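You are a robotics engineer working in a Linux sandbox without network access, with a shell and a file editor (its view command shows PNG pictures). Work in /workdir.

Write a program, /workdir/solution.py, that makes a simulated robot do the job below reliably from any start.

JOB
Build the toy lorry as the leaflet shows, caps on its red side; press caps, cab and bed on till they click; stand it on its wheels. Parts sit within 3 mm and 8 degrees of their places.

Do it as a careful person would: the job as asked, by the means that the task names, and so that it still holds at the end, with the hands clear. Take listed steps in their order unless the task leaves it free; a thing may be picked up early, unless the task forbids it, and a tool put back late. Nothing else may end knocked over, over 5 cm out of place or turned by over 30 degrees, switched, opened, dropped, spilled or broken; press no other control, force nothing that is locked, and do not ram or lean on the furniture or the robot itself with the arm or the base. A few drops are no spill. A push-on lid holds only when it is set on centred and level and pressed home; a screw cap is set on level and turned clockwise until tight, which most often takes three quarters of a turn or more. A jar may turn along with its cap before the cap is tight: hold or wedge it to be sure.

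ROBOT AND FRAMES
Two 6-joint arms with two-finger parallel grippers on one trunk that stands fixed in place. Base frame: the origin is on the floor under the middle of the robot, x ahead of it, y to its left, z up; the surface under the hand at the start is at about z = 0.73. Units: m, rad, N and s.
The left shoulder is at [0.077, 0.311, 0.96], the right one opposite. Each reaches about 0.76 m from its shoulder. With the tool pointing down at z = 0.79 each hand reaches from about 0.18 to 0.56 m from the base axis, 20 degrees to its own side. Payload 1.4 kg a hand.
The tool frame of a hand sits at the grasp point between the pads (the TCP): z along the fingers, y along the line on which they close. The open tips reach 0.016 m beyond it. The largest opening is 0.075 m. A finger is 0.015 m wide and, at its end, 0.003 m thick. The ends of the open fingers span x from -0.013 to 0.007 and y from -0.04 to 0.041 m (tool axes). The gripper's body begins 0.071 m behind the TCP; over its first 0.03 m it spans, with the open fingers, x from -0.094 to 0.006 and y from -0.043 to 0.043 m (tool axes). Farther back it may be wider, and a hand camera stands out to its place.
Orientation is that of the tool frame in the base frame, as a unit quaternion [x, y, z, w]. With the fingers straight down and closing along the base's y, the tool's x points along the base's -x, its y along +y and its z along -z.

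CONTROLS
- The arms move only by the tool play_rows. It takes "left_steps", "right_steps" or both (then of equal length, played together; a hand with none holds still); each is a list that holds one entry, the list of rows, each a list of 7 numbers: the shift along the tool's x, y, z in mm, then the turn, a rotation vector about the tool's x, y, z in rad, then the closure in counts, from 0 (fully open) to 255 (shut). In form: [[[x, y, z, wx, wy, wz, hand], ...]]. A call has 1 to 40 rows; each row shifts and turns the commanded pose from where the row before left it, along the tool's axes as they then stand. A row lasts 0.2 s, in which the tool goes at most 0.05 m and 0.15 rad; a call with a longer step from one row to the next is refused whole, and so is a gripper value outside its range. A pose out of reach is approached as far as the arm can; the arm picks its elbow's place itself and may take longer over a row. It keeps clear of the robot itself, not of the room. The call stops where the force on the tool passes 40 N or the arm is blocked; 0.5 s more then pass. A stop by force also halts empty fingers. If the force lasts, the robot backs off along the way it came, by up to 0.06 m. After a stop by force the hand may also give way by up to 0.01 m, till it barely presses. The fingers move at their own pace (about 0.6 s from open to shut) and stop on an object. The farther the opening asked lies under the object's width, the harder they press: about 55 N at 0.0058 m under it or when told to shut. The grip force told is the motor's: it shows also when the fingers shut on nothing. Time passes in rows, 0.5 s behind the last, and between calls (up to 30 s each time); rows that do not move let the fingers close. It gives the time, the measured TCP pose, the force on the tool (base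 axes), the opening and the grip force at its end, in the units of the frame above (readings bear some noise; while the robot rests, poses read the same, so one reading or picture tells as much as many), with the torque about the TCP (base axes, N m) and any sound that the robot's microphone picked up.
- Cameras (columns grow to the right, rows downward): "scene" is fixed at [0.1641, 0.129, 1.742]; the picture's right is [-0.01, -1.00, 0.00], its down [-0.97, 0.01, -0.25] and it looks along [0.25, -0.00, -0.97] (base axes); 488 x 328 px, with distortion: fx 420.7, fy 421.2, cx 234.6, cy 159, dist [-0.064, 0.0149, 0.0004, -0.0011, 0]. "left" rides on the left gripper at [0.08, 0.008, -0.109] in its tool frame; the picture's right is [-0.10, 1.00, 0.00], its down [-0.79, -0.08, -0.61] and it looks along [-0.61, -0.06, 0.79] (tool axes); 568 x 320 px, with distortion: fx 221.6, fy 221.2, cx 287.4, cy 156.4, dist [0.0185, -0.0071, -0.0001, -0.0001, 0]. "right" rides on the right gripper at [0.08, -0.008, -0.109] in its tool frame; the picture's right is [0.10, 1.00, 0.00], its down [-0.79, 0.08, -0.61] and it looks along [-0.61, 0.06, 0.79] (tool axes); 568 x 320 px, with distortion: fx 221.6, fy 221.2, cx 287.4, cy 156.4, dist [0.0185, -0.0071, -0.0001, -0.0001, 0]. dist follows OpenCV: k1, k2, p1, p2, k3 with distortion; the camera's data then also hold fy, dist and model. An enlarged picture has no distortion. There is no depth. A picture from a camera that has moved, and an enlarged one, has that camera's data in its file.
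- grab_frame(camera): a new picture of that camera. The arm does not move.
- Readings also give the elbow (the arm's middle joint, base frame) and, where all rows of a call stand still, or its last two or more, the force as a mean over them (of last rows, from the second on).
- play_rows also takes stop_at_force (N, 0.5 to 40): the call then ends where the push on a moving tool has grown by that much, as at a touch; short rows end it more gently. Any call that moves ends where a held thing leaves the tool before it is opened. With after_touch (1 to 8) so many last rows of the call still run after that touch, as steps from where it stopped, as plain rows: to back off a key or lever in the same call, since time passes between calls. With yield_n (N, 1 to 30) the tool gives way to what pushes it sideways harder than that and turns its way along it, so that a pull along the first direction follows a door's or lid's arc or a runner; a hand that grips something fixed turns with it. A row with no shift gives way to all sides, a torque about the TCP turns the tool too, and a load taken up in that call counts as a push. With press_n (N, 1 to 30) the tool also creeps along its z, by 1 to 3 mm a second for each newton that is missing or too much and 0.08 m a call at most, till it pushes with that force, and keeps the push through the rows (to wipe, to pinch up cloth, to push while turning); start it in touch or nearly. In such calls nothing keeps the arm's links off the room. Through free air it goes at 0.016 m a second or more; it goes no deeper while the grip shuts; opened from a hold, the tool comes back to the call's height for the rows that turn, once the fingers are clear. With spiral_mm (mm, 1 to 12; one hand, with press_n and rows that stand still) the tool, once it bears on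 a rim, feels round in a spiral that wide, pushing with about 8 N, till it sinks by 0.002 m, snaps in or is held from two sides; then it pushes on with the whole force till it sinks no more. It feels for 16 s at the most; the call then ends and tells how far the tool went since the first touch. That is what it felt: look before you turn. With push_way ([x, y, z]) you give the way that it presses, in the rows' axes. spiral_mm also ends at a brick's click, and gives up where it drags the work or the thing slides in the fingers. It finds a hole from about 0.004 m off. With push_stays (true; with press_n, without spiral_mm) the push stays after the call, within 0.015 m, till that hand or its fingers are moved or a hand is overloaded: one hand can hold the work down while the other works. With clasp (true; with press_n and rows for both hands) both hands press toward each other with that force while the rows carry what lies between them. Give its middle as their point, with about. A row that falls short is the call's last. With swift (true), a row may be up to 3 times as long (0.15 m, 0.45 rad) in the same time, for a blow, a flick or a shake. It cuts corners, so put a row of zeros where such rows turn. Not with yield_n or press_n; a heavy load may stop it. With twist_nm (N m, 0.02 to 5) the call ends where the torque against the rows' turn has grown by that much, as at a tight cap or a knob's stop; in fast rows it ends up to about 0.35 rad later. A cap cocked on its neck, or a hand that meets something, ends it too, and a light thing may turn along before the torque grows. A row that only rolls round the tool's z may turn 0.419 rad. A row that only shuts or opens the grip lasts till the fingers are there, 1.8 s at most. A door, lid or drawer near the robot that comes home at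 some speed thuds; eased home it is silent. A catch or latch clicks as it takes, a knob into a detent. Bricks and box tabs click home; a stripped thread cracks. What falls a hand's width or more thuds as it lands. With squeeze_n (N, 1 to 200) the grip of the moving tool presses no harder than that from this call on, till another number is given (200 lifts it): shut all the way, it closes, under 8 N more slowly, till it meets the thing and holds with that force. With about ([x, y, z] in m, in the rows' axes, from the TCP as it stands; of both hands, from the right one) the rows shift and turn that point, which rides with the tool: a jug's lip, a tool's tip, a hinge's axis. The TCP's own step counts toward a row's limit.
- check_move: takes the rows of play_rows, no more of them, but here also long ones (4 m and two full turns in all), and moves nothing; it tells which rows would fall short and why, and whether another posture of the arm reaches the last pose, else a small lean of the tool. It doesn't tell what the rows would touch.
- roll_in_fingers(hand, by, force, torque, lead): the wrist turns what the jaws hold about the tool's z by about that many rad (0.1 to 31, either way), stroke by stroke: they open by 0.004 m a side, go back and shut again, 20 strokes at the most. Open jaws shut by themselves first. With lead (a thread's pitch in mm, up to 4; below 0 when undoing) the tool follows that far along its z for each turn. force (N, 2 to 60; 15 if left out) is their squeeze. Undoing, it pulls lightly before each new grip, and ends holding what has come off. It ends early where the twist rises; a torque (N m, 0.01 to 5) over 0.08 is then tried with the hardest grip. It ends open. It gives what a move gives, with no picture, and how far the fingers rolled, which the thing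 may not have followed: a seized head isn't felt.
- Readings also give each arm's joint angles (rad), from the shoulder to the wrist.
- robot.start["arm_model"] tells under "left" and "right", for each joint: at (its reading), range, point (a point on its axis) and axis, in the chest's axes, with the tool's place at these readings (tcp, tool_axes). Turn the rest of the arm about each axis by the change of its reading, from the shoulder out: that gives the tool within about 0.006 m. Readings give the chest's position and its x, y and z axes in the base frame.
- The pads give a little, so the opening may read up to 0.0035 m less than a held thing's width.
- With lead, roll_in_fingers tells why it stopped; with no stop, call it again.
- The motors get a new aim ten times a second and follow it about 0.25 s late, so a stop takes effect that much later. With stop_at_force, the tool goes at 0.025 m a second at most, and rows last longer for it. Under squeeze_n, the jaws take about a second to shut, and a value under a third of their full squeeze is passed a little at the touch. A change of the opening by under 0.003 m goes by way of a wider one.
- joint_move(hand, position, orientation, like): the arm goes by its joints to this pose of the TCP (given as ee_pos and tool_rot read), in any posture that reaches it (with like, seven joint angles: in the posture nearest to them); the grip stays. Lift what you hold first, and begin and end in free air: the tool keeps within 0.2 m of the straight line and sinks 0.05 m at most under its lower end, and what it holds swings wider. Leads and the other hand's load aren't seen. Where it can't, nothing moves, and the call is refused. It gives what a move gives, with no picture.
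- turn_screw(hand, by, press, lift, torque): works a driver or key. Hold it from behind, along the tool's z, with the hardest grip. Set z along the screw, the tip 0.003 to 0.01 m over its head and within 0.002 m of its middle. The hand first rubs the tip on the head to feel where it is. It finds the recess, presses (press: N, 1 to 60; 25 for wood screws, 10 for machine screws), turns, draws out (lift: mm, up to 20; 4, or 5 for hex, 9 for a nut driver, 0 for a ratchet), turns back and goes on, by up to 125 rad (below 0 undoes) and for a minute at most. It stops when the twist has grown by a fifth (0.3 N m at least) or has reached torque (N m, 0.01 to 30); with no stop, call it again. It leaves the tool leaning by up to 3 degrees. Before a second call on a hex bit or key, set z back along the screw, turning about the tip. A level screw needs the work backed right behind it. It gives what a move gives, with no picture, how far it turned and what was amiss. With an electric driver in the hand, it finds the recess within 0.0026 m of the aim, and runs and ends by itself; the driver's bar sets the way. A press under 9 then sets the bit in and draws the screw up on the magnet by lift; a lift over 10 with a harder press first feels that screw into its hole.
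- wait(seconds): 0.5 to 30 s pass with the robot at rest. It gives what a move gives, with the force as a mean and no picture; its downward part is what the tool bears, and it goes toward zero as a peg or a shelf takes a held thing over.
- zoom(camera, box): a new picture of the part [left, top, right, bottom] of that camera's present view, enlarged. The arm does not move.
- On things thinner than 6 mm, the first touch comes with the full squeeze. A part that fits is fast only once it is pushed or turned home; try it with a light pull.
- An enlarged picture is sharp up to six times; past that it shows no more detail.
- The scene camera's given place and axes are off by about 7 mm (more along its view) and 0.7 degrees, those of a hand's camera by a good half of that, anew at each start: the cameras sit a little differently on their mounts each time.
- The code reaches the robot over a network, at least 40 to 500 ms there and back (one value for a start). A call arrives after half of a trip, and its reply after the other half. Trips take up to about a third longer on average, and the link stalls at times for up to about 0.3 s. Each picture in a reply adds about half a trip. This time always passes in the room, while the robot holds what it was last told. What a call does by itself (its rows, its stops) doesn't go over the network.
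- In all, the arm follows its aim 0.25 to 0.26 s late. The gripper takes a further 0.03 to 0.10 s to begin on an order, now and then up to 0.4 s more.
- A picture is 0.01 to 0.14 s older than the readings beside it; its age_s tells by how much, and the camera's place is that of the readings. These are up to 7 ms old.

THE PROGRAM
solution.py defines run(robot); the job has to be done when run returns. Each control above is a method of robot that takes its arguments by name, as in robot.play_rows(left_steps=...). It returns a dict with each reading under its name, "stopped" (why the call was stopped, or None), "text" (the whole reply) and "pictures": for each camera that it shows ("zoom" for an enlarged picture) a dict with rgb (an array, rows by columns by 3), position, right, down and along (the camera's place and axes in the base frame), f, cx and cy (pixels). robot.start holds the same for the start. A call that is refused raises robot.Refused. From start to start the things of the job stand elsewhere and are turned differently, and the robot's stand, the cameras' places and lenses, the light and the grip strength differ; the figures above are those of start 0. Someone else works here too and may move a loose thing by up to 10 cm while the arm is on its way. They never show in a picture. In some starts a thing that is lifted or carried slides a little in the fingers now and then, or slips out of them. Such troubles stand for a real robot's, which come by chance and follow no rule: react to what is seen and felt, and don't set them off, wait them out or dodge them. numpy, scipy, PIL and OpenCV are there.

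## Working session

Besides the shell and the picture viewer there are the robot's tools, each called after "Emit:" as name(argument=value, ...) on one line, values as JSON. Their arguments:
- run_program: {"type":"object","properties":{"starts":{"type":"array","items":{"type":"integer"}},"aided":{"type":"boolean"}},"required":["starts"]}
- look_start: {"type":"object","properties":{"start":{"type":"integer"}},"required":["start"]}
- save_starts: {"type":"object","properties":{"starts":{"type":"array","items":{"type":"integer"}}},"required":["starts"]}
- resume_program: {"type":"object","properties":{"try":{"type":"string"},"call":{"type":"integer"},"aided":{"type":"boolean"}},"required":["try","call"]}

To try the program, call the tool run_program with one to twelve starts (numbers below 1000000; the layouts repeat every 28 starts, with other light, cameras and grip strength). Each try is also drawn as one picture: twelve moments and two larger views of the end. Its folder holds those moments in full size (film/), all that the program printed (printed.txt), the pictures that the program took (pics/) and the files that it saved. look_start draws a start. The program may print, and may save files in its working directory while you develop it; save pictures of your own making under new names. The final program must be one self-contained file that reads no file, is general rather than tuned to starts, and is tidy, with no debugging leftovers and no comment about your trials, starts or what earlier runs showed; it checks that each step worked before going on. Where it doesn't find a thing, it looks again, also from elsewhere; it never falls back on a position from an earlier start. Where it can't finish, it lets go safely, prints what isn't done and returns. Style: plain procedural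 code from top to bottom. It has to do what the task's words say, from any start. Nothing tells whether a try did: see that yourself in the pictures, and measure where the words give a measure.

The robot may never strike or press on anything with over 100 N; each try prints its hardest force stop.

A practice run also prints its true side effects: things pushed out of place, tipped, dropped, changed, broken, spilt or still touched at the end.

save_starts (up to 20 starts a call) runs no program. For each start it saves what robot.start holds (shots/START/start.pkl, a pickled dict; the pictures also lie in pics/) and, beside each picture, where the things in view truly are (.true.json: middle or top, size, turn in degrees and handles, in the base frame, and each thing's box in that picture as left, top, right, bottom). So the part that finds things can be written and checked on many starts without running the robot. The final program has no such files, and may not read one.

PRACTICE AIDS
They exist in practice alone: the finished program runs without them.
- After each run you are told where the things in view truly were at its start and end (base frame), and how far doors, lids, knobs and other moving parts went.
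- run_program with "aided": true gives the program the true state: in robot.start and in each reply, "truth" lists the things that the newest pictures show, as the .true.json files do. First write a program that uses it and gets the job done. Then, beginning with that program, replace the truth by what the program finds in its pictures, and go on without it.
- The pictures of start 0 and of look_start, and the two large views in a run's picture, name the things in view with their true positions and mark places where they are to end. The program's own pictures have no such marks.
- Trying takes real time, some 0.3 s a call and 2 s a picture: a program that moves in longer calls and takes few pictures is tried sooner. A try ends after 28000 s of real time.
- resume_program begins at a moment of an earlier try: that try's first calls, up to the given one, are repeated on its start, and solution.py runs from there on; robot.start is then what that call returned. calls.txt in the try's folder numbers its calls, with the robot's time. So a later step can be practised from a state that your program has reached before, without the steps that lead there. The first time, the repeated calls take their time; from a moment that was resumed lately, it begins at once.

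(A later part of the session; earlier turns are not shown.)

Emit:
run_program(starts=[214,216,217,219,220,209,197,204,207,203,211,199], aided=true)

```text
start 214: the program ran to its end; ended at 866 s after 548 calls; force stops 0; side effects: none; picture: runs/047_start214/film.png
truly, at the start (base frame, m): lorry chassis middle [0.395, -0.018, 0.742], turned 7.0 degrees; steel axle middle [0.55, -0.035, 0.799], turned -90.0 degrees; toy wheel middle [0.576, 0.222, 0.737], turned 12.0 degrees; short spacer middle [0.712, 0.174, 0.737], turned 56.0 degrees; toy wheel middle [0.388, -0.228, 0.737], turned -177.0 degrees; short spacer middle [0.621, 0.022, 0.737], turned -91.0 degrees; steel axle middle [0.55, -0.145, 0.799], turned -90.0 degrees; toy wheel middle [0.446, 0.142, 0.737], turned -147.0 degrees; short spacer middle [0.612, -0.012, 0.737], turned 19.0 degrees; toy wheel middle [0.414, 0.312, 0.737], turned 149.0 degrees; short spacer middle [0.425, 0.07, 0.737], turned -57.0 degrees; red cap middle [0.544, -0.267, 0.737], turned 123.0 degrees; red cap middle [0.492, -0.36, 0.737], turned 136.0 degrees; lorry cab middle [0.473, -0.137, 0.755], turned 92.0 degrees; load bed middle [0.31, -0.356, 0.744], turned -62.0 degrees
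truly, at the end (base frame, m): lorry chassis middle [0.391, 0.028, 0.758], turned 60.0 degrees; steel axle middle [0.418, 0.076, 0.755], turned -120.0 degrees; toy wheel middle [0.401, -0.041, 0.756], turned -120.0 degrees; short spacer middle [0.444, 0.061, 0.755], turned 60.0 degrees; toy wheel middle [0.325, 0.003, 0.756], turned -120.0 degrees; short spacer middle [0.389, -0.034, 0.755], turned -120.0 degrees; steel axle middle [0.363, -0.019, 0.755], turned -120.0 degrees; toy wheel middle [0.38, 0.098, 0.756], turned -120.0 degrees; short spacer middle [0.393, 0.09, 0.755], turned 60.0 degrees; toy wheel middle [0.456, 0.053, 0.756], turned 60.0 degrees; short spacer middle [0.337, -0.005, 0.755], turned -120.0 degrees; red cap middle [0.413, -0.049, 0.755], turned 60.0 degrees; red cap middle [0.469, 0.046, 0.755], turned -120.0 degrees; lorry cab middle [0.417, 0.074, 0.789], turned 60.0 degrees; load bed middle [0.374, 0.0, 0.778], turned 60.0 degrees
Setback: the chassis has slipped out of the fingers.
The lorry is built and stands on its wheels.

start 216: the program ran to its end; ended at 1293 s after 742 calls; force stops 0; side effects: none; picture: runs/047_start216/film.png
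truly, at the start (base frame, m): lorry chassis middle [0.404, -0.313, 0.742], turned 44.0 degrees; steel axle middle [0.576, -0.06, 0.799], turned -135.0 degrees; toy wheel middle [0.64, -0.005, 0.737], turned -69.0 degrees; short spacer middle [0.531, 0.079, 0.737], turned 10.0 degrees; toy wheel middle [0.623, -0.122, 0.737], turned -100.0 degrees; short spacer middle [0.447, -0.099, 0.737], turned 49.0 degrees; steel axle middle [0.499, -0.138, 0.799], turned -135.0 degrees; toy wheel middle [0.484, 0.16, 0.737], turned 22.0 degrees; toy wheel middle [0.669, 0.328, 0.737], turned -118.0 degrees; short spacer middle [0.751, -0.026, 0.737], turned 143.0 degrees; red cap middle [0.361, -0.249, 0.737], turned 19.0 degrees; lorry cab middle [0.397, 0.006, 0.755], turned 10.0 degrees; load bed middle [0.263, -0.303, 0.744], turned -118.0 degrees; leaflet middle [0.751, -0.229, 0.863], turned -139.0 degrees
truly, at the end (base frame, m): lorry chassis middle [0.303, -0.119, 0.758], turned -29.0 degrees; steel axle middle [0.351, -0.146, 0.755], turned 151.0 degrees; toy wheel middle [0.276, -0.055, 0.756], turned 151.0 degrees; short spacer middle [0.365, -0.121, 0.755], turned -29.0 degrees; toy wheel middle [0.372, -0.109, 0.756], turned 151.0 degrees; short spacer middle [0.269, -0.067, 0.755], turned -29.0 degrees; steel axle middle [0.255, -0.092, 0.755], turned 151.0 degrees; toy wheel middle [0.234, -0.13, 0.756], turned -29.0 degrees; short spacer middle [0.336, -0.172, 0.755], turned 151.0 degrees; toy wheel middle [0.329, -0.184, 0.756], turned 151.0 degrees; short spacer middle [0.24, -0.118, 0.755], turned 150.0 degrees; red cap middle [0.322, -0.197, 0.755], turned -29.0 degrees; red cap middle [0.226, -0.143, 0.755], turned -29.0 degrees; lorry cab middle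 [0.349, -0.145, 0.789], turned -29.0 degrees; load bed middle [0.274, -0.103, 0.778], turned 151.0 degrees
Setback: the bed is not where it was.
Setback: the right arm finds no free way.
The lorry is built and stands on its wheels.

start 217: the program ran to its end; ended at 1101 s after 574 calls; force stops 0; side effects: none; picture: runs/047_start217/film.png
truly, at the start (base frame, m): lorry chassis middle [0.469, -0.351, 0.742], turned -80.0 degrees; steel axle middle [0.45, -0.035, 0.799], turned -90.0 degrees; toy wheel middle [0.33, 0.196, 0.737], turned 84.0 degrees; short spacer middle [0.381, -0.142, 0.737], turned 115.0 degrees; toy wheel middle [0.329, 0.087, 0.737], turned 27.0 degrees; short spacer middle [0.553, 0.021, 0.737], turned 26.0 degrees; steel axle middle [0.45, -0.145, 0.799], turned -90.0 degrees; toy wheel middle [0.217, 0.212, 0.737], turned 140.0 degrees; short spacer middle [0.262, 0.029, 0.737], turned 91.0 degrees; toy wheel middle [0.196, -0.007, 0.737], turned 176.0 degrees; short spacer middle [0.281, 0.259, 0.737], turned -109.0 degrees; red cap middle [0.39, -0.504, 0.737], turned -57.0 degrees; red cap middle [0.419, -0.226, 0.737], turned -71.0 degrees; lorry cab middle [0.283, -0.262, 0.755], turned 128.0 degrees; load bed middle [0.303, -0.085, 0.744], turned -22.0 degrees
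truly, at the end (base frame, m): lorry chassis middle [0.318, 0.119, 0.758], turned 151.0 degrees; steel axle middle [0.27, 0.145, 0.755], turned -29.0 degrees; toy wheel middle [0.387, 0.129, 0.756], turned 151.0 degrees; short spacer middle [0.351, 0.066, 0.755], turned 151.0 degrees; toy wheel middle [0.344, 0.053, 0.756], turned -29.0 degrees; short spacer middle [0.255, 0.119, 0.755], turned 151.0 degrees; steel axle middle [0.365, 0.091, 0.755], turned -29.0 degrees; toy wheel middle [0.291, 0.184, 0.756], turned -29.0 degrees; short spacer middle [0.38, 0.117, 0.755], turned 151.0 degrees; toy wheel middle [0.248, 0.107, 0.756], turned -29.0 degrees; short spacer middle [0.284, 0.171, 0.755], turned -29.0 degrees; red cap middle [0.298, 0.196, 0.755], turned -31.0 degrees; red cap middle [0.394, 0.142, 0.755], turned -29.0 degrees; lorry cab middle [0.271, 0.145, 0.789], turned 150.0 degrees; load bed middle [0.346, 0.103, 0.778], turned 151.0 degrees
Setback: the bed does not show under the fingers.
The lorry is built and stands on its wheels.

start 219: the program ran to its end; ended at 918 s after 548 calls; force stops 0; side effects: none; picture: runs/047_start219/film.png
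truly, at the start (base frame, m): lorry chassis middle [0.489, -0.263, 0.742], turned 3.0 degrees; steel axle middle [0.5, 0.115, 0.799], turned -90.0 degrees; toy wheel middle [0.329, -0.135, 0.737], turned 101.0 degrees; short spacer middle [0.397, 0.455, 0.737], turned -79.0 degrees; toy wheel middle [0.321, 0.226, 0.737], turned 160.0 degrees; short spacer middle [0.226, 0.191, 0.737], turned -114.0 degrees; steel axle middle [0.5, 0.005, 0.799], turned -90.0 degrees; toy wheel middle [0.556, 0.288, 0.737], turned 69.0 degrees; short spacer middle [0.535, 0.113, 0.737], turned 130.0 degrees; toy wheel middle [0.411, 0.178, 0.737], turned 94.0 degrees; short spacer middle [0.579, -0.056, 0.737], turned -19.0 degrees; red cap middle [0.282, -0.205, 0.737], turned -157.0 degrees; red cap middle [0.416, -0.127, 0.737], turned 47.0 degrees; lorry cab middle [0.409, -0.429, 0.755], turned -63.0 degrees; load bed middle [0.302, -0.302, 0.744], turned 81.0 degrees
truly, at the end (base frame, m): lorry chassis middle [0.342, 0.004, 0.758], turned 90.0 degrees; steel axle middle [0.341, 0.059, 0.755], turned -90.0 degrees; toy wheel middle [0.385, -0.051, 0.756], turned 90.0 degrees; short spacer middle [0.371, 0.059, 0.755], turned -90.0 degrees; toy wheel middle [0.297, 0.059, 0.756], turned 90.0 degrees; short spacer middle [0.371, -0.051, 0.755], turned -90.0 degrees; steel axle middle [0.341, -0.051, 0.755], turned -90.0 degrees; toy wheel middle [0.385, 0.059, 0.756], turned 90.0 degrees; short spacer middle [0.312, 0.058, 0.755], turned 90.0 degrees; toy wheel middle [0.298, -0.051, 0.756], turned 90.0 degrees; short spacer middle [0.312, -0.051, 0.755], turned -90.0 degrees; red cap middle [0.4, -0.051, 0.755], turned 90.0 degrees; lorry cab middle [0.342, 0.057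, 0.789], turned 90.0 degrees; load bed middle [0.342, -0.029, 0.778], turned 90.0 degrees
The lorry is built and stands on its wheels.

start 220: the program ran to its end; ended at 1003 s after 566 calls; force stops 0; side effects: none; picture: runs/047_start220/film.png
truly, at the start (base frame, m): lorry chassis middle [0.345, -0.043, 0.742], turned -102.0 degrees; steel axle middle [0.45, 0.015, 0.799], turned -90.0 degrees; toy wheel middle [0.246, 0.316, 0.737], turned 146.0 degrees; toy wheel middle [0.244, -0.022, 0.737], turned -13.0 degrees; short spacer middle [0.521, 0.185, 0.737], turned -78.0 degrees; steel axle middle [0.45, -0.095, 0.799], turned -90.0 degrees; toy wheel middle [0.398, 0.265, 0.737], turned -107.0 degrees; short spacer middle [0.412, 0.151, 0.737], turned 75.0 degrees; toy wheel middle [0.354, 0.103, 0.737], turned 159.0 degrees; short spacer middle [0.429, 0.375, 0.737], turned 41.0 degrees; red cap middle [0.415, -0.175, 0.737], turned -127.0 degrees; red cap middle [0.324, -0.318, 0.737], turned -30.0 degrees; lorry cab middle [0.262, -0.334, 0.755], turned 91.0 degrees; load bed middle [0.549, -0.245, 0.744], turned -108.0 degrees; leaflet middle [0.724, -0.016, 0.863], turned -89.0 degrees
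truly, at the end (base frame, m): lorry chassis middle [0.293, 0.002, 0.758], turned 90.0 degrees; steel axle middle [0.294, 0.057, 0.755], turned -90.0 degrees; toy wheel middle [0.337, 0.057, 0.756], turned 90.0 degrees; short spacer middle [0.323, 0.057, 0.755], turned -90.0 degrees; toy wheel middle [0.25, 0.057, 0.756], turned -90.0 degrees; short spacer middle [0.264, 0.057, 0.755], turned -90.0 degrees; steel axle middle [0.293, -0.053, 0.755], turned -90.0 degrees; toy wheel middle [0.337, -0.053, 0.756], turned -90.0 degrees; short spacer middle [0.264, -0.053, 0.755], turned 90.0 degrees; toy wheel middle [0.25, -0.053, 0.756], turned 90.0 degrees; short spacer middle [0.323, -0.053, 0.755], turned -90.0 degrees; red cap middle [0.352, -0.053, 0.755], turned -90.0 degrees; red cap middle [0.352, 0.057, 0.755], turned -90.0 degrees; lorry cab middle [0.293, 0.055, 0.789], turned 90.0 degrees; load bed middle [0.293, -0.031, 0.778], turned -90.0 degrees
Setback: the lorry is not where it stood.
The lorry is built and stands on its wheels.

start 209: the program ran to its end; ended at 714 s after 486 calls; force stops 0; side effects: none; picture: runs/047_start209/film.png
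truly, at the start (base frame, m): lorry chassis middle [0.492, 0.143, 0.742], turned -132.0 degrees; steel axle middle [0.45, -0.035, 0.799], turned -90.0 degrees; toy wheel middle [0.37, 0.238, 0.737], turned -11.0 degrees; short spacer middle [0.623, 0.23, 0.737], turned 90.0 degrees; toy wheel middle [0.304, -0.035, 0.737], turned -104.0 degrees; short spacer middle [0.318, 0.339, 0.737], turned -167.0 degrees; steel axle middle [0.45, -0.145, 0.799], turned -90.0 degrees; toy wheel middle [0.201, 0.007, 0.737], turned -176.0 degrees; toy wheel middle [0.361, 0.124, 0.737], turned -132.0 degrees; short spacer middle [0.411, 0.018, 0.737], turned -177.0 degrees; red cap middle [0.367, -0.348, 0.737], turned 73.0 degrees; red cap middle [0.359, -0.129, 0.737], turned 50.0 degrees; lorry cab middle [0.304, -0.233, 0.755], turned -62.0 degrees; load bed middle [0.51, -0.36, 0.744], turned 151.0 degrees; leaflet middle [0.693, -0.036, 0.863], turned -94.0 degrees
truly, at the end (base frame, m): lorry chassis middle [0.321, 0.058, 0.758], turned 59.0 degrees; steel axle middle [0.349, 0.105, 0.755], turned -121.0 degrees; toy wheel middle [0.33, -0.011, 0.756], turned -121.0 degrees; short spacer middle [0.318, -0.004, 0.755], turned 59.0 degrees; toy wheel middle [0.255, 0.034, 0.756], turned -121.0 degrees; short spacer middle [0.374, 0.09, 0.755], turned 59.0 degrees; steel axle middle [0.292, 0.011, 0.755], turned -121.0 degrees; toy wheel middle [0.386, 0.083, 0.756], turned 59.0 degrees; short spacer middle [0.267, 0.026, 0.755], turned 59.0 degrees; toy wheel middle [0.311, 0.128, 0.756], turned -121.0 degrees; short spacer middle [0.323, 0.121, 0.755], turned 59.0 degrees; red cap middle [0.399, 0.075, 0.755], turned 59.0 degrees; red cap middle [0.342, -0.019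, 0.755], turned -121.0 degrees; lorry cab middle [0.348, 0.103, 0.789], turned 59.0 degrees; load bed middle [0.304, 0.029, 0.778], turned -121.0 degrees
The lorry is built and stands on its wheels.

start 197: the program ran to its end; ended at 1110 s after 713 calls; force stops 0; side effects: none; picture: runs/047_start197/film.png
truly, at the start (base frame, m): lorry chassis middle [0.284, -0.062, 0.742], turned -48.0 degrees; steel axle middle [0.45, 0.165, 0.799], turned -90.0 degrees; toy wheel middle [0.323, 0.341, 0.737], turned 83.0 degrees; short spacer middle [0.337, 0.277, 0.737], turned 94.0 degrees; toy wheel middle [0.267, 0.232, 0.737], turned 114.0 degrees; short spacer middle [0.417, 0.281, 0.737], turned 154.0 degrees; steel axle middle [0.45, 0.055, 0.799], turned -90.0 degrees; toy wheel middle [0.394, 0.112, 0.737], turned 17.0 degrees; short spacer middle [0.175, 0.348, 0.737], turned -147.0 degrees; toy wheel middle [0.486, 0.466, 0.737], turned 55.0 degrees; short spacer middle [0.583, 0.19, 0.737], turned 36.0 degrees; red cap middle [0.28, 0.162, 0.737], turned 40.0 degrees; red cap middle [0.361, -0.299, 0.737], turned -85.0 degrees; lorry cab middle [0.465, -0.188, 0.755], turned -94.0 degrees; load bed middle [0.228, -0.318, 0.744], turned -22.0 degrees; leaflet middle [0.718, 0.143, 0.863], turned -88.0 degrees
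truly, at the end (base frame, m): lorry chassis middle [0.314, -0.027, 0.758], turned 120.0 degrees; steel axle middle [0.287, 0.02, 0.755], turned -60.0 degrees; toy wheel middle [0.38, -0.053, 0.756], turned 120.0 degrees; short spacer middle [0.368, -0.06, 0.755], turned 120.0 degrees; toy wheel middle [0.249, -0.001, 0.756], turned 120.0 degrees; short spacer middle [0.262, 0.006, 0.755], turned 120.0 degrees; steel axle middle [0.342, -0.075, 0.755], turned -60.0 degrees; toy wheel middle [0.304, -0.096, 0.756], turned -60.0 degrees; short spacer middle [0.317, -0.089, 0.755], turned 120.0 degrees; toy wheel middle [0.325, 0.042, 0.756], turned 119.0 degrees; short spacer middle [0.313, 0.035, 0.755], turned 120.0 degrees; red cap middle [0.392, -0.046, 0.755], turned 120.0 degrees; red cap middle [0.338, 0.049, 0.755], turned 120.0 degrees; lorry cab middle [0.288, 0.019, 0.789], turned 120.0 degrees; load bed middle [0.331, -0.056, 0.778], turned -60.0 degrees
Setback: the spacer is not where it was.
The lorry is built and stands on its wheels.

start 204: the program ran to its end; ended at 1179 s after 628 calls; force stops 0; side effects: none; picture: runs/047_start204/film.png
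truly, at the start (base frame, m): lorry chassis middle [0.499, -0.071, 0.742], turned -164.0 degrees; steel axle middle [0.65, 0.065, 0.799], turned -90.0 degrees; toy wheel middle [0.583, 0.233, 0.737], turned 107.0 degrees; short spacer middle [0.416, 0.414, 0.737], turned 90.0 degrees; toy wheel middle [0.726, 0.086, 0.737], turned -104.0 degrees; short spacer middle [0.46, 0.24, 0.737], turned -13.0 degrees; steel axle middle [0.65, -0.045, 0.799], turned -90.0 degrees; toy wheel middle [0.471, 0.093, 0.737], turned 16.0 degrees; short spacer middle [0.51, 0.182, 0.737], turned 107.0 degrees; toy wheel middle [0.46, 0.309, 0.737], turned -50.0 degrees; short spacer middle [0.599, 0.161, 0.737], turned -140.0 degrees; red cap middle [0.413, 0.066, 0.737], turned 79.0 degrees; red cap middle [0.583, -0.171, 0.737], turned -178.0 degrees; lorry cab middle [0.44, -0.457, 0.755], turned -149.0 degrees; load bed middle [0.519, -0.28, 0.744], turned 21.0 degrees
truly, at the end (base frame, m): lorry chassis middle [0.486, -0.001, 0.758], turned -91.0 degrees; steel axle middle [0.485, -0.056, 0.755], turned 89.0 degrees; toy wheel middle [0.529, -0.056, 0.756], turned -91.0 degrees; short spacer middle [0.456, -0.055, 0.755], turned -91.0 degrees; toy wheel middle [0.443, 0.055, 0.756], turned 89.0 degrees; short spacer middle [0.457, 0.055, 0.755], turned 89.0 degrees; steel axle middle [0.487, 0.054, 0.755], turned 89.0 degrees; toy wheel middle [0.531, 0.053, 0.756], turned -91.0 degrees; short spacer middle [0.515, -0.056, 0.755], turned -91.0 degrees; toy wheel middle [0.442, -0.055, 0.756], turned 89.0 degrees; short spacer middle [0.517, 0.054, 0.755], turned 89.0 degrees; red cap middle [0.427, -0.055, 0.755], turned -91.0 degrees; red cap middle [0.429, 0.055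, 0.755], turned 89.0 degrees; lorry cab middle [0.485, -0.054, 0.789], turned -90.0 degrees; load bed middle [0.487, 0.032, 0.778], turned 90.0 degrees
The lorry is built and stands on its wheels.

start 207: the program ran to its end; ended at 889 s after 539 calls; force stops 3, the hardest at 42 N; side effects: none; picture: runs/047_start207/film.png
truly, at the start (base frame, m): lorry chassis middle [0.375, 0.002, 0.742], turned 58.0 degrees; steel axle middle [0.555, 0.081, 0.799], turned -45.0 degrees; toy wheel middle [0.511, -0.23, 0.737], turned -128.0 degrees; short spacer middle [0.548, 0.162, 0.737], turned 88.0 degrees; toy wheel middle [0.213, 0.19, 0.737], turned -145.0 degrees; steel axle middle [0.633, 0.004, 0.799], turned -45.0 degrees; toy wheel middle [0.406, -0.121, 0.737], turned -105.0 degrees; short spacer middle [0.456, 0.124, 0.737], turned 170.0 degrees; toy wheel middle [0.337, 0.134, 0.737], turned 64.0 degrees; short spacer middle [0.369, 0.333, 0.737], turned 176.0 degrees; red cap middle [0.697, -0.33, 0.737], turned 163.0 degrees; red cap middle [0.629, -0.099, 0.737], turned -18.0 degrees; lorry cab middle [0.508, -0.025, 0.755], turned -22.0 degrees; load bed middle [0.775, -0.241, 0.744], turned 60.0 degrees
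truly, at the end (base frame, m): lorry chassis middle [0.591, 0.04, 0.798], turned 135.0 degrees; steel axle middle [0.555, 0.081, 0.799], turned -45.0 degrees; toy wheel middle [0.633, 0.003, 0.841], turned -176.0 degrees; short spacer middle [0.633, 0.004, 0.769], turned 66.0 degrees; toy wheel middle [0.555, 0.081, 0.841], turned -101.0 degrees; short spacer middle [0.555, 0.081, 0.827], turned -59.0 degrees; steel axle middle [0.633, 0.004, 0.799], turned -45.0 degrees; toy wheel middle [0.633, 0.004, 0.755], turned -75.0 degrees; short spacer middle [0.555, 0.081, 0.769], turned 173.0 degrees; toy wheel middle [0.555, 0.081, 0.755], turned 66.0 degrees; short spacer middle [0.633, 0.003, 0.827], turned 78.0 degrees; red cap middle [0.555, 0.081, 0.857], turned -166.0 degrees; red cap middle [0.633, 0.004, 0.857], turned -3.0 degrees; lorry cab middle [0.548, 0.002, 0.755], turned -44.0 degrees; load bed middle [0.775, -0.241, 0.744], turned 60.0 degrees; small enamel tin middle [0.389, 0.658, 0.766], turned -45.0 degrees
Setback: the cab does not show under the fingers.
Setback: stopped in row 5 (right hand): the force on the tool passed its limit at 40 N (the readings are from after the stop); the commanded pose is now the measured one.
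Setback: stopped in row 5 (left hand): the arm was blocked (hand on something outside); the commanded pose is now the measured one.
Setback: stopped in row 4 (right hand): the force on the tool passed its limit at 40 N (the readings are from after the stop); the commanded pose is now the measured one.
Setback: the hand does not get to the chassis.
Setback: it found no way there; nothing moved.
Setback: stopped in row 4 (right hand): the force on the tool passed its limit at 42 N (the readings are from after the stop); the commanded pose is now the measured one.
Setback: the hand does not get to the chassis.
Not done: stand the lorry on its wheels; press the cab on; press the bed on.

start 203: the program ran to its end; ended at 798 s after 599 calls; force stops 0; side effects: none; picture: runs/047_start203/film.png
truly, at the start (base frame, m): lorry chassis middle [0.431, 0.031, 0.742], turned 137.0 degrees; steel axle middle [0.484, 0.152, 0.799], turned -45.0 degrees; toy wheel middle [0.426, 0.131, 0.737], turned 131.0 degrees; short spacer middle [0.381, 0.171, 0.737], turned -170.0 degrees; toy wheel middle [0.241, 0.26, 0.737], turned -115.0 degrees; short spacer middle [0.485, 0.273, 0.737], turned -135.0 degrees; steel axle middle [0.562, 0.074, 0.799], turned -45.0 degrees; toy wheel middle [0.358, 0.239, 0.737], turned -122.0 degrees; short spacer middle [0.547, 0.203, 0.737], turned 132.0 degrees; toy wheel middle [0.325, -0.015, 0.737], turned 7.0 degrees; short spacer middle [0.257, 0.193, 0.737], turned -79.0 degrees; red cap middle [0.685, 0.023, 0.737], turned -33.0 degrees; red cap middle [0.508, -0.164, 0.737], turned 90.0 degrees; lorry cab middle [0.408, -0.086, 0.755], turned -141.0 degrees; load bed middle [0.617, -0.05, 0.744], turned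 94.0 degrees; leaflet middle [0.656, 0.31, 0.863], turned -49.0 degrees
truly, at the end (base frame, m): lorry chassis middle [0.358, 0.077, 0.758], turned -60.0 degrees; steel axle middle [0.386, 0.03, 0.755], turned 120.0 degrees; toy wheel middle [0.368, 0.146, 0.756], turned -60.0 degrees; short spacer middle [0.411, 0.044, 0.755], turned -60.0 degrees; toy wheel middle [0.348, 0.008, 0.756], turned 120.0 degrees; short spacer middle [0.305, 0.11, 0.755], turned -60.0 degrees; steel axle middle [0.331, 0.125, 0.755], turned 120.0 degrees; toy wheel middle [0.423, 0.051, 0.756], turned 120.0 degrees; short spacer middle [0.356, 0.139, 0.755], turned -60.0 degrees; toy wheel middle [0.293, 0.103, 0.756], turned 120.0 degrees; short spacer middle [0.36, 0.015, 0.755], turned 120.0 degrees; red cap middle [0.28, 0.095, 0.755], turned 120.0 degrees; red cap middle [0.336, 0.0, 0.755], turned -60.0 degrees; lorry cab middle [0.385, 0.031, 0.789], turned -60.0 degrees; load bed middle [0.342, 0.106, 0.778], turned -60.0 degrees; small enamel tin middle [0.318, 0.728, 0.766], turned -45.0 degrees
Setback: the lorry is not where it stood.
The lorry is built and stands on its wheels.

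start 211: the program ran to its end; ended at 1011 s after 619 calls; force stops 1, the hardest at 40 N; side effects: none; picture: runs/047_start211/film.png
truly, at the start (base frame, m): lorry chassis middle [0.345, 0.061, 0.742], turned 98.0 degrees; steel axle middle [0.6, 0.165, 0.799], turned -90.0 degrees; toy wheel middle [0.513, 0.471, 0.737], turned 42.0 degrees; short spacer middle [0.344, 0.174, 0.737], turned -61.0 degrees; toy wheel middle [0.457, 0.334, 0.737], turned -57.0 degrees; short spacer middle [0.528, 0.299, 0.737], turned 4.0 degrees; steel axle middle [0.6, 0.055, 0.799], turned -90.0 degrees; toy wheel middle [0.415, 0.246, 0.737], turned 107.0 degrees; short spacer middle [0.437, 0.185, 0.737], turned 130.0 degrees; toy wheel middle [0.715, 0.384, 0.737], turned -45.0 degrees; short spacer middle [0.39, 0.35, 0.737], turned 135.0 degrees; red cap middle [0.323, -0.059, 0.737], turned -8.0 degrees; red cap middle [0.602, -0.093, 0.737], turned 55.0 degrees; lorry cab middle [0.549, -0.069, 0.755], turned -99.0 degrees; load bed middle [0.482, 0.079, 0.744], turned 114.0 degrees
truly, at the end (base frame, m): lorry chassis middle [0.422, 0.179, 0.758], turned 60.0 degrees; steel axle middle [0.45, 0.226, 0.755], turned -119.0 degrees; toy wheel middle [0.488, 0.205, 0.756], turned 63.0 degrees; short spacer middle [0.42, 0.116, 0.755], turned -121.0 degrees; toy wheel middle [0.411, 0.248, 0.756], turned -120.0 degrees; short spacer middle [0.424, 0.241, 0.755], turned -121.0 degrees; steel axle middle [0.394, 0.131, 0.755], turned -121.0 degrees; toy wheel middle [0.357, 0.153, 0.756], turned 59.0 degrees; short spacer middle [0.369, 0.146, 0.755], turned 59.0 degrees; toy wheel middle [0.432, 0.109, 0.756], turned -121.0 degrees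; short spacer middle [0.475, 0.212, 0.755], turned 60.0 degrees; red cap middle [0.445, 0.101, 0.755], turned 60.0 degrees; red cap middle [0.5, 0.198, 0.755], turned 61.0 degrees; lorry cab middle [0.449, 0.224, 0.789], turned 60.0 degrees; load bed middle [0.406, 0.15, 0.778], turned -120.0 degrees
Setback: the cab is not where it was.
Setback: stopped in row 5 (left hand): the arm was blocked (forearm on something outside); the commanded pose is now the measured one.
Setback: stopped in row 5 (left hand): the arm was blocked (forearm on something outside); the commanded pose is now the measured one.
Setback: stopped in row 4 (left hand): the force on the tool passed its limit at 40 N (the readings are from after the stop); the commanded pose is now the measured one.
The lorry is built and stands on its wheels.

start 199: the program ran to its end; ended at 855 s after 574 calls; force stops 0; side effects: none; picture: runs/047_start199/film.png
truly, at the start (base frame, m): lorry chassis middle [0.364, 0.114, 0.742], turned 80.0 degrees; steel axle middle [0.55, 0.065, 0.799], turned -90.0 degrees; toy wheel middle [0.657, 0.396, 0.737], turned -11.0 degrees; short spacer middle [0.536, 0.226, 0.737], turned 141.0 degrees; toy wheel middle [0.311, -0.018, 0.737], turned 6.0 degrees; short spacer middle [0.369, 0.44, 0.737], turned -149.0 degrees; steel axle middle [0.55, -0.045, 0.799], turned -90.0 degrees; toy wheel middle [0.496, 0.064, 0.737], turned 166.0 degrees; short spacer middle [0.546, 0.18, 0.737], turned -169.0 degrees; toy wheel middle [0.613, 0.036, 0.737], turned 61.0 degrees; short spacer middle [0.506, 0.141, 0.737], turned 81.0 degrees; red cap middle [0.44, -0.013, 0.737], turned -97.0 degrees; red cap middle [0.431, -0.094, 0.737], turned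 154.0 degrees; lorry cab middle [0.59, -0.324, 0.755], turned -8.0 degrees; load bed middle [0.426, -0.182, 0.744], turned 117.0 degrees
truly, at the end (base frame, m): lorry chassis middle [0.374, 0.007, 0.758], turned 0.0 degrees; steel axle middle [0.429, 0.007, 0.755], turned -179.0 degrees; toy wheel middle [0.43, -0.037, 0.756], turned -179.0 degrees; short spacer middle [0.32, -0.023, 0.755], turned 1.0 degrees; toy wheel middle [0.32, -0.037, 0.756], turned -179.0 degrees; short spacer middle [0.43, -0.022, 0.755], turned 0.0 degrees; steel axle middle [0.319, 0.006, 0.755], turned -179.0 degrees; toy wheel middle [0.429, 0.051, 0.756], turned 0.0 degrees; short spacer middle [0.429, 0.037, 0.755], turned -178.0 degrees; toy wheel middle [0.319, 0.05, 0.756], turned 1.0 degrees; short spacer middle [0.319, 0.036, 0.755], turned 1.0 degrees; red cap middle [0.32, -0.052, 0.755], turned -179.0 degrees; red cap middle [0.43, -0.051, 0.755], turned -179.0 degrees; lorry cab middle [0.427, 0.008, 0.789], turned 0.0 degrees; load bed middle [0.341, 0.007, 0.778], turned 1.0 degrees
Setback: the bed does not show under the fingers.
The lorry is built and stands on its wheels.
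```

```bash
cd /workdir; grep -n "STEP" runs/047_start207/log.txt | tail -4; awk '/STEP 13/{f=1} f' runs/047_start207/log.txt | cut -c1-240 | head -120
```

```text
195: 331   458 STEP 11 fit_on_axle cap 0 0.1015 cpu 78
217: 367   503 STEP 12 fit_on_axle cap 1 0.1015 cpu 83
239: 404   548 STEP 13 stand_lorry cpu 88
320: 535   875 STEP 14 clear_hands cpu 247
 404   548 STEP 13 stand_lorry cpu 88
 405   548  look_for chassis True [ 0.  -9.3 68.1] cha+1.00/1.8 whe+0.97/1.7 cap+0.98/0.9 whe+0.97/1.2 cap+0.98/0.5
 405   548 MOVE cost 42.0 ('cab', 'table') cpu 66
 405   548 PICK cab right [508.2 -24.4 730. ] up [-0. -0.  1.] dir 1093 gripcost 0.0 w46
 408   583  at lean 20 q [33. 57. 50. 59. 15. 55.] | cab-0.01/0.4 cha+0.82/1.2 jig+0.94/0.2 bed+0.92/0.7 whe+1.00/0.4 whe+1.00/0.3 whe+0.90/0.9 cap+0.87/0.6
 409   583  check False tool z 120 | cab-0.00/0.9
 411   587  check False tool z 84 | cab-0.05/3.7
 411   587 SETBACK the cab does not show under the fingers
 412   589  push 0 F [ 0.1 -0.4 -1.2] at 
 415   592  look_for chassis True [ 0.  -9.3 68. ] cha+0.85/1.6 jig+0.93/0.8 whe+0.90/0.8 whe+0.97/0.8 spa+1.00/0.1 whe+0.95/0.7 cap+1.00/0.7
 415   592 MOVE cost 29.9 ('chassis', 'table') cpu 13
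 415   592 PICK chassis right [600.3  50.3 797.9] up [ 0. -1.  0.] dir 121.0 gripcost 0.0 w44
 418   615  at lean 90 q [ 21.  58. 106. -77. -50. -87.] | cha+0.81/0.8 whe+0.89/1.7 whe+0.97/1.1 cap+0.96/0.5 whe+1.00/0.5 whe+0.97/0.4 cap+0.77/0.2
 419   615  check True tool z 148 | cha+0.76/1.2 whe+0.96/0.6 whe+0.98/0.6 cap+1.00/0.3 whe+0.97/0.4 whe+0.96/0.7 cap+0.81/0.4
 421   618  check True tool z 107 | cha+0.78/1.1 jig+1.00/1.1 whe+0.97/0.7 spa+1.00/0.1 whe+0.92/1.5 cap+1.00/0.9 spa+1.00/0.1 whe+0.93/0.6 cap+1.00/0.2
 423   621 NUDGED cap [ 1.9 -1.1 -0.9  0.1  0.5 -0.3] 0.87/6.3 -> 0.97/1.3
 423   621  check True tool z 117 | cha+0.67/3.2 jig+1.00/2.6 whe+0.91/2.2 spa+1.00/1.6 spa+1.00/1.4 whe-0.52/4.5 cap+0.97/1.3 spa+1.00/0.1 whe-0.62/2.4 cap+1.00/1.9
 425   624  check True tool z 114 | cha-0.51/5.9 whe+0.82/2.5 spa+1.00/2.9 spa-0.29/2.4 whe-0.30/1.2 cap-0.00/0.1 spa-0.44/0.2 whe-0.29/0.5 cap-0.00/0.0
 426   626 STOPPED stopped in row 5 (right hand): the force on the tool passed its limit at 40 N (the readings are from after the stop); the commanded pose is now the measured one
 426   626 SETBACK stopped in row 5 (right hand): the force on the tool passed its limit at 40 N (the readings are from after the stop); the commanded pose is now the measured one
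 427   628  push 0 F [-4.7 -1.8  3.7] at 
 430   634  look_for chassis True [ 0.1 -9.3 68.1] cha+0.78/1.6 whe+0.91/1.9 spa+1.00/0.3 whe+0.99/1.4 cap+0.88/0.9 whe+0.94/0.8 whe+0.96/0.7 cap+0.90/0.5
 430   634 MOVE cost 30.1 ('chassis', 'table') cpu 12
 430   634 PICK chassis left [600.4  50.6 798. ] up [ 0. -1.  0.] dir 121.0 gripcost 0.0 w44
 434   660  at lean 90 q [-47.  69.  79. -55. -67.  90.] | cha+0.71/0.9 jig+1.00/0.7 whe+1.00/0.5 whe+0.87/0.9 cap+0.83/0.2 whe+0.96/1.3 whe+0.97/1.6 cap+0.83/1.0
 435   660  check True tool z 148 | cha+0.74/1.8 jig+1.00/0.8 whe+1.00/0.6 whe+0.94/0.9 cap+0.86/0.7 whe+0.86/1.1 whe+0.96/1.3 cap+0.93/1.5
 437   664  check True tool z 108 | cha+0.84/1.8 jig+0.96/1.7 spa+0.90/0.3 whe+0.98/0.8 cap+0.94/0.6 whe+0.88/1.0 spa+0.92/0.3 spa+1.00/0.2 whe+0.97/1.3 cap+1.00/0.3
 439   666  check True tool z 109 | cha+0.83/1.0 jig+1.00/1.0 whe+0.87/1.1 spa+0.92/0.1 whe+0.95/1.6 cap+0.94/0.7 whe+0.91/1.8 spa+0.86/0.3 spa+1.00/0.3 whe+0.97/1.9 cap+0.93/0.6
 441   669  check True tool z 109 | cha+0.76/1.0 jig+1.00/2.8 spa+1.00/0.7 whe+0.98/2.5 cap+0.94/2.0 whe+0.92/2.8 spa+0.96/0.8 whe+0.99/3.5 cap+0.97/1.2
 445   677 STOPPED stopped in row 5 (left hand): the arm was blocked (hand on something outside); the commanded pose is now the measured one
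 445   677 SETBACK stopped in row 5 (left hand): the arm was blocked (hand on something outside); the commanded pose is now the measured one
 446   678  push 0 F [-1.4  0.6  4.8] at 
 449   684  look_for chassis True [ 0.1 -9.2 68.2] cha+0.78/1.6 jig+0.91/1.8 whe+1.00/0.5 spa+1.00/0.2 whe+0.94/0.6 cap+1.00/0.3 whe+0.92/0.9 whe+0.97/0.3 cap+0.90/1.0
 449   684 MOVE cost 30.8 ('chassis', 'table') cpu 11
 449   684 PICK chassis right [600.4  50.5 798.1] up [ 0. -1.  0.] dir 121.0 gripcost 0.0 w44
 455   714  at lean 90 q [ 22.  57. 107. -77. -24.  92.] | cha+0.83/1.9 jig+1.00/1.5 whe+0.97/1.8 whe+1.00/1.1 cap+1.00/0.8 whe+0.96/1.4 whe+0.96/1.5 cap+0.96/0.7
 456   714  check True tool z 147 | cha+0.88/0.6 jig+1.00/1.4 whe+0.98/0.8 whe+1.00/1.2 cap+0.81/1.0 whe+0.94/1.0 whe+0.96/1.3 cap+0.88/0.5
 458   717  check True tool z 109 | cha+0.98/1.1 jig+0.80/0.9 spa+1.00/0.8 whe+1.00/1.2 cap+0.93/0.1 whe+0.96/1.5 spa+0.92/0.5 spa+1.00/0.3 whe+1.00/0.7 cap+0.96/0.8
 460   720  check True tool z 115 | cha+0.99/1.4 jig-0.56/1.1 whe+0.89/1.7 spa+1.00/0.2 whe+0.98/0.9 cap+1.00/1.2 whe+0.95/1.3 spa+1.00/0.1 whe+0.98/1.2 cap+1.00/0.2
 462   722  check True tool z 114 | cha-0.49/0.7 whe-0.43/2.0 spa-0.17/0.1 whe-0.40/1.4 cap-0.00/0.0 whe+0.67/2.0 spa-0.53/0.6 whe-0.37/5.0 cap-0.06/0.1
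 464   727 STOPPED stopped in row 4 (right hand): the force on the tool passed its limit at 40 N (the readings are from after the stop); the commanded pose is now the measured one
 464   727 SETBACK stopped in row 4 (right hand): the force on the tool passed its limit at 40 N (the readings are from after the stop); the commanded pose is now the measured one
 465   728  push 0 F [ 0.3 -0.1  2.1] at 
 468   734  look_for chassis True [ 0.1 -9.1 68.2] cha+0.75/3.0 jig+0.66/0.8 whe+0.95/1.0 spa+1.00/0.2 whe+0.82/0.6 cap+0.94/0.3 whe+0.94/0.8 spa+1.00/0.1 whe+0.98/0.5 cap+0.97/0.6
 468   734 MOVE cost 31.6 ('chassis', 'table') cpu 13
 468   734 PICK chassis right [600.4  50.5 798.1] up [ 0. -1.  0.] dir 121.0 gripcost 2.5 w44
 472   752 NOTICED cab [543.4  -6.2  -0. ] [ 0. -0.  1.] 1 (0.8, 1.68, 0.7)
 473   752  at lean 86 q [ 33.  52. 114. -73.  14.  91.] | cha+0.82/0.8 whe+1.00/1.0 whe+0.94/0.4 cap+1.00/0.7 whe+0.98/0.5 whe+0.96/1.1 cap+0.81/0.6
 474   752  check True tool z 140 | cha+0.77/1.6 whe+1.00/0.7 whe+0.89/0.9 cap+0.87/0.3 spa+1.00/0.6 whe+0.97/0.6 cap+0.85/0.6
 476   756  check True tool z 109 | cha+0.83/0.3 jig+0.88/1.2 spa+0.91/0.5 whe+0.96/0.6 cap+0.94/1.3 whe+0.97/0.7 spa+0.94/0.3 spa+1.00/0.3 whe+0.97/1.0 cap+0.90/1.5
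 478   758  check True tool z 109 | cha+0.85/1.0 jig+0.70/1.0 spa+1.00/0.1 whe+0.92/1.4 cap+0.93/0.9 whe+0.99/0.9 spa+1.00/0.1 spa+1.00/0.1 whe+0.99/0.5 cap+1.00/1.1
 480   761  check True tool z 112 | cha-0.11/2.0 whe-0.65/2.0 spa-0.00/0.0 whe-0.45/2.9 cap-0.00/0.0 whe+0.66/3.5 spa+1.00/0.5 spa-0.24/1.3 whe-0.49/3.0 cap-0.00/0.0
 484   768  settled 4 [ 15.7   2.7 -42.7]
 485   768  check True tool z 112 | cha-0.69/5.3 spa-0.30/0.2 whe-0.38/0.5 cap-0.00/0.0 whe+0.66/1.2 spa+1.00/0.5 spa-0.22/1.9 whe-0.45/3.2 cap-0.00/0.0
 489   777  settled 4 [ 15.5   2.8 -42.7]
 489   777 SETBACK the hand does not get to the chassis
 490   778  push 0 F [-1.3 -0.7 -0.4] at 
 493   780 NUDGED cap [ 0.9 11.6 -2.8 -0.9  0.5  0.9] 1.00/4.4 -> 1.00/3.0
 497   783  look_for chassis True [ 0.1 -9.1 68.3] cha+0.86/3.8 whe+0.74/1.3 whe+0.94/0.8 spa+0.96/0.3 spa+1.00/0.5 whe+0.97/1.2 cap+0.96/0.8
 497   783 MOVE cost 32.0 ('chassis', 'table') cpu 11
 497   783 PICK chassis right [600.4  50.5 798.1] up [ 0. -1.  0.] dir 121.0 gripcost 2.5 w44
 501   801  at lean 86 q [ 34.  78.  14.  40.  25. 110.] | cha-0.07/3.7 bed-0.41/1.8
 502   801  check False tool z 151 | cha-0.10/2.6 bed-0.00/0.1 whe-0.13/1.1
 506   824  check True tool z 110 | cha+0.84/1.6 jig+0.72/1.5 whe+0.94/1.1 spa+1.00/0.4 spa+1.00/0.8 whe+0.95/1.2 cap+1.00/0.6 whe+0.94/0.9 cap+0.80/1.1
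 508   827  check True tool z 105 | cha+0.79/0.6 jig+0.68/0.5 whe+0.90/1.6 spa+0.82/0.5 spa+1.00/0.3 whe+0.90/0.4 cap+1.00/0.6 spa+1.00/0.1 whe+0.92/0.9 cap+0.94/0.4
 510   830  check True tool z 109 | cha-0.35/2.7 jig-0.53/3.5 whe+0.79/1.8 spa+0.91/0.2 spa-0.53/1.7 whe-0.53/0.6 cap-0.04/0.5 spa-0.38/0.3 whe-0.48/1.8 cap-0.00/0.0
 511   832 STOPPED stopped in row 4 (right hand): the force on the tool passed its limit at 42 N (the readings are from after the stop); the commanded pose is now the measured one
 511   832 SETBACK stopped in row 4 (right hand): the force on the tool passed its limit at 42 N (the readings are from after the stop); the commanded pose is now the measured one
 512   833  push 0 F [ 0.3 -0.5 -0.1] at 
 515   839  look_for chassis True [ 0.1 -9.  68.3] cha+0.73/2.2 jig-0.49/0.8 whe+0.94/1.8 spa+1.00/0.4 whe+0.98/1.3 cap+0.91/0.6 whe-0.42/0.5 whe+1.00/0.9 cap+0.90/0.3
 515   839 MOVE cost 32.9 ('chassis', 'table') cpu 11
 515   839 PICK chassis right [600.5  50.5 798.2] up [ 0. -1.  0.] dir 121.0 gripcost 0.0 w44
 519   856  at lean 90 q [ 15.  66.  85. -61. -76. -88.] | cha+0.77/2.0 whe+0.94/1.3 whe+0.94/1.2 cap+0.73/0.6 whe+0.88/0.4 cap+0.90/0.6
 520   856  check True tool z 143 | cha+0.79/4.2 whe+0.92/1.0 whe+0.97/1.0 cap+0.94/0.5 whe+0.73/1.3 whe+1.00/0.8
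 522   859  check True tool z 108 | cha+0.85/2.4 whe+0.91/1.4 spa+1.00/0.3 whe+0.80/1.6 cap+1.00/0.2 whe+1.00/0.9 cap+1.00/0.6
 524   861  check True tool z 74 | cha+0.70/2.7 whe+0.95/1.2 spa+0.87/0.2 whe+0.90/3.0 spa+1.00/0.1 whe+1.00/1.5
 526   864  check True tool z 75 | cha+0.80/3.1 whe+0.95/3.1 spa+0.92/0.1 whe+0.90/1.7 spa+1.00/0.1 whe+1.00/1.2
 530   869  settled 4 [-1.2  1.9 -5.6]
 531   869  check True tool z 75 | cha-0.41/4.3 spa-0.39/4.4 whe-0.56/4.6 spa-0.00/1.0
 535   875  settled 4 [-2.3 -1.6 -7.2]
 535   875 SETBACK the hand does not get to the chassis
 535   875 STEP 14 clear_hands cpu 247
 536   877  push 0 F [ 0.  -1.3  1.2] at 
```

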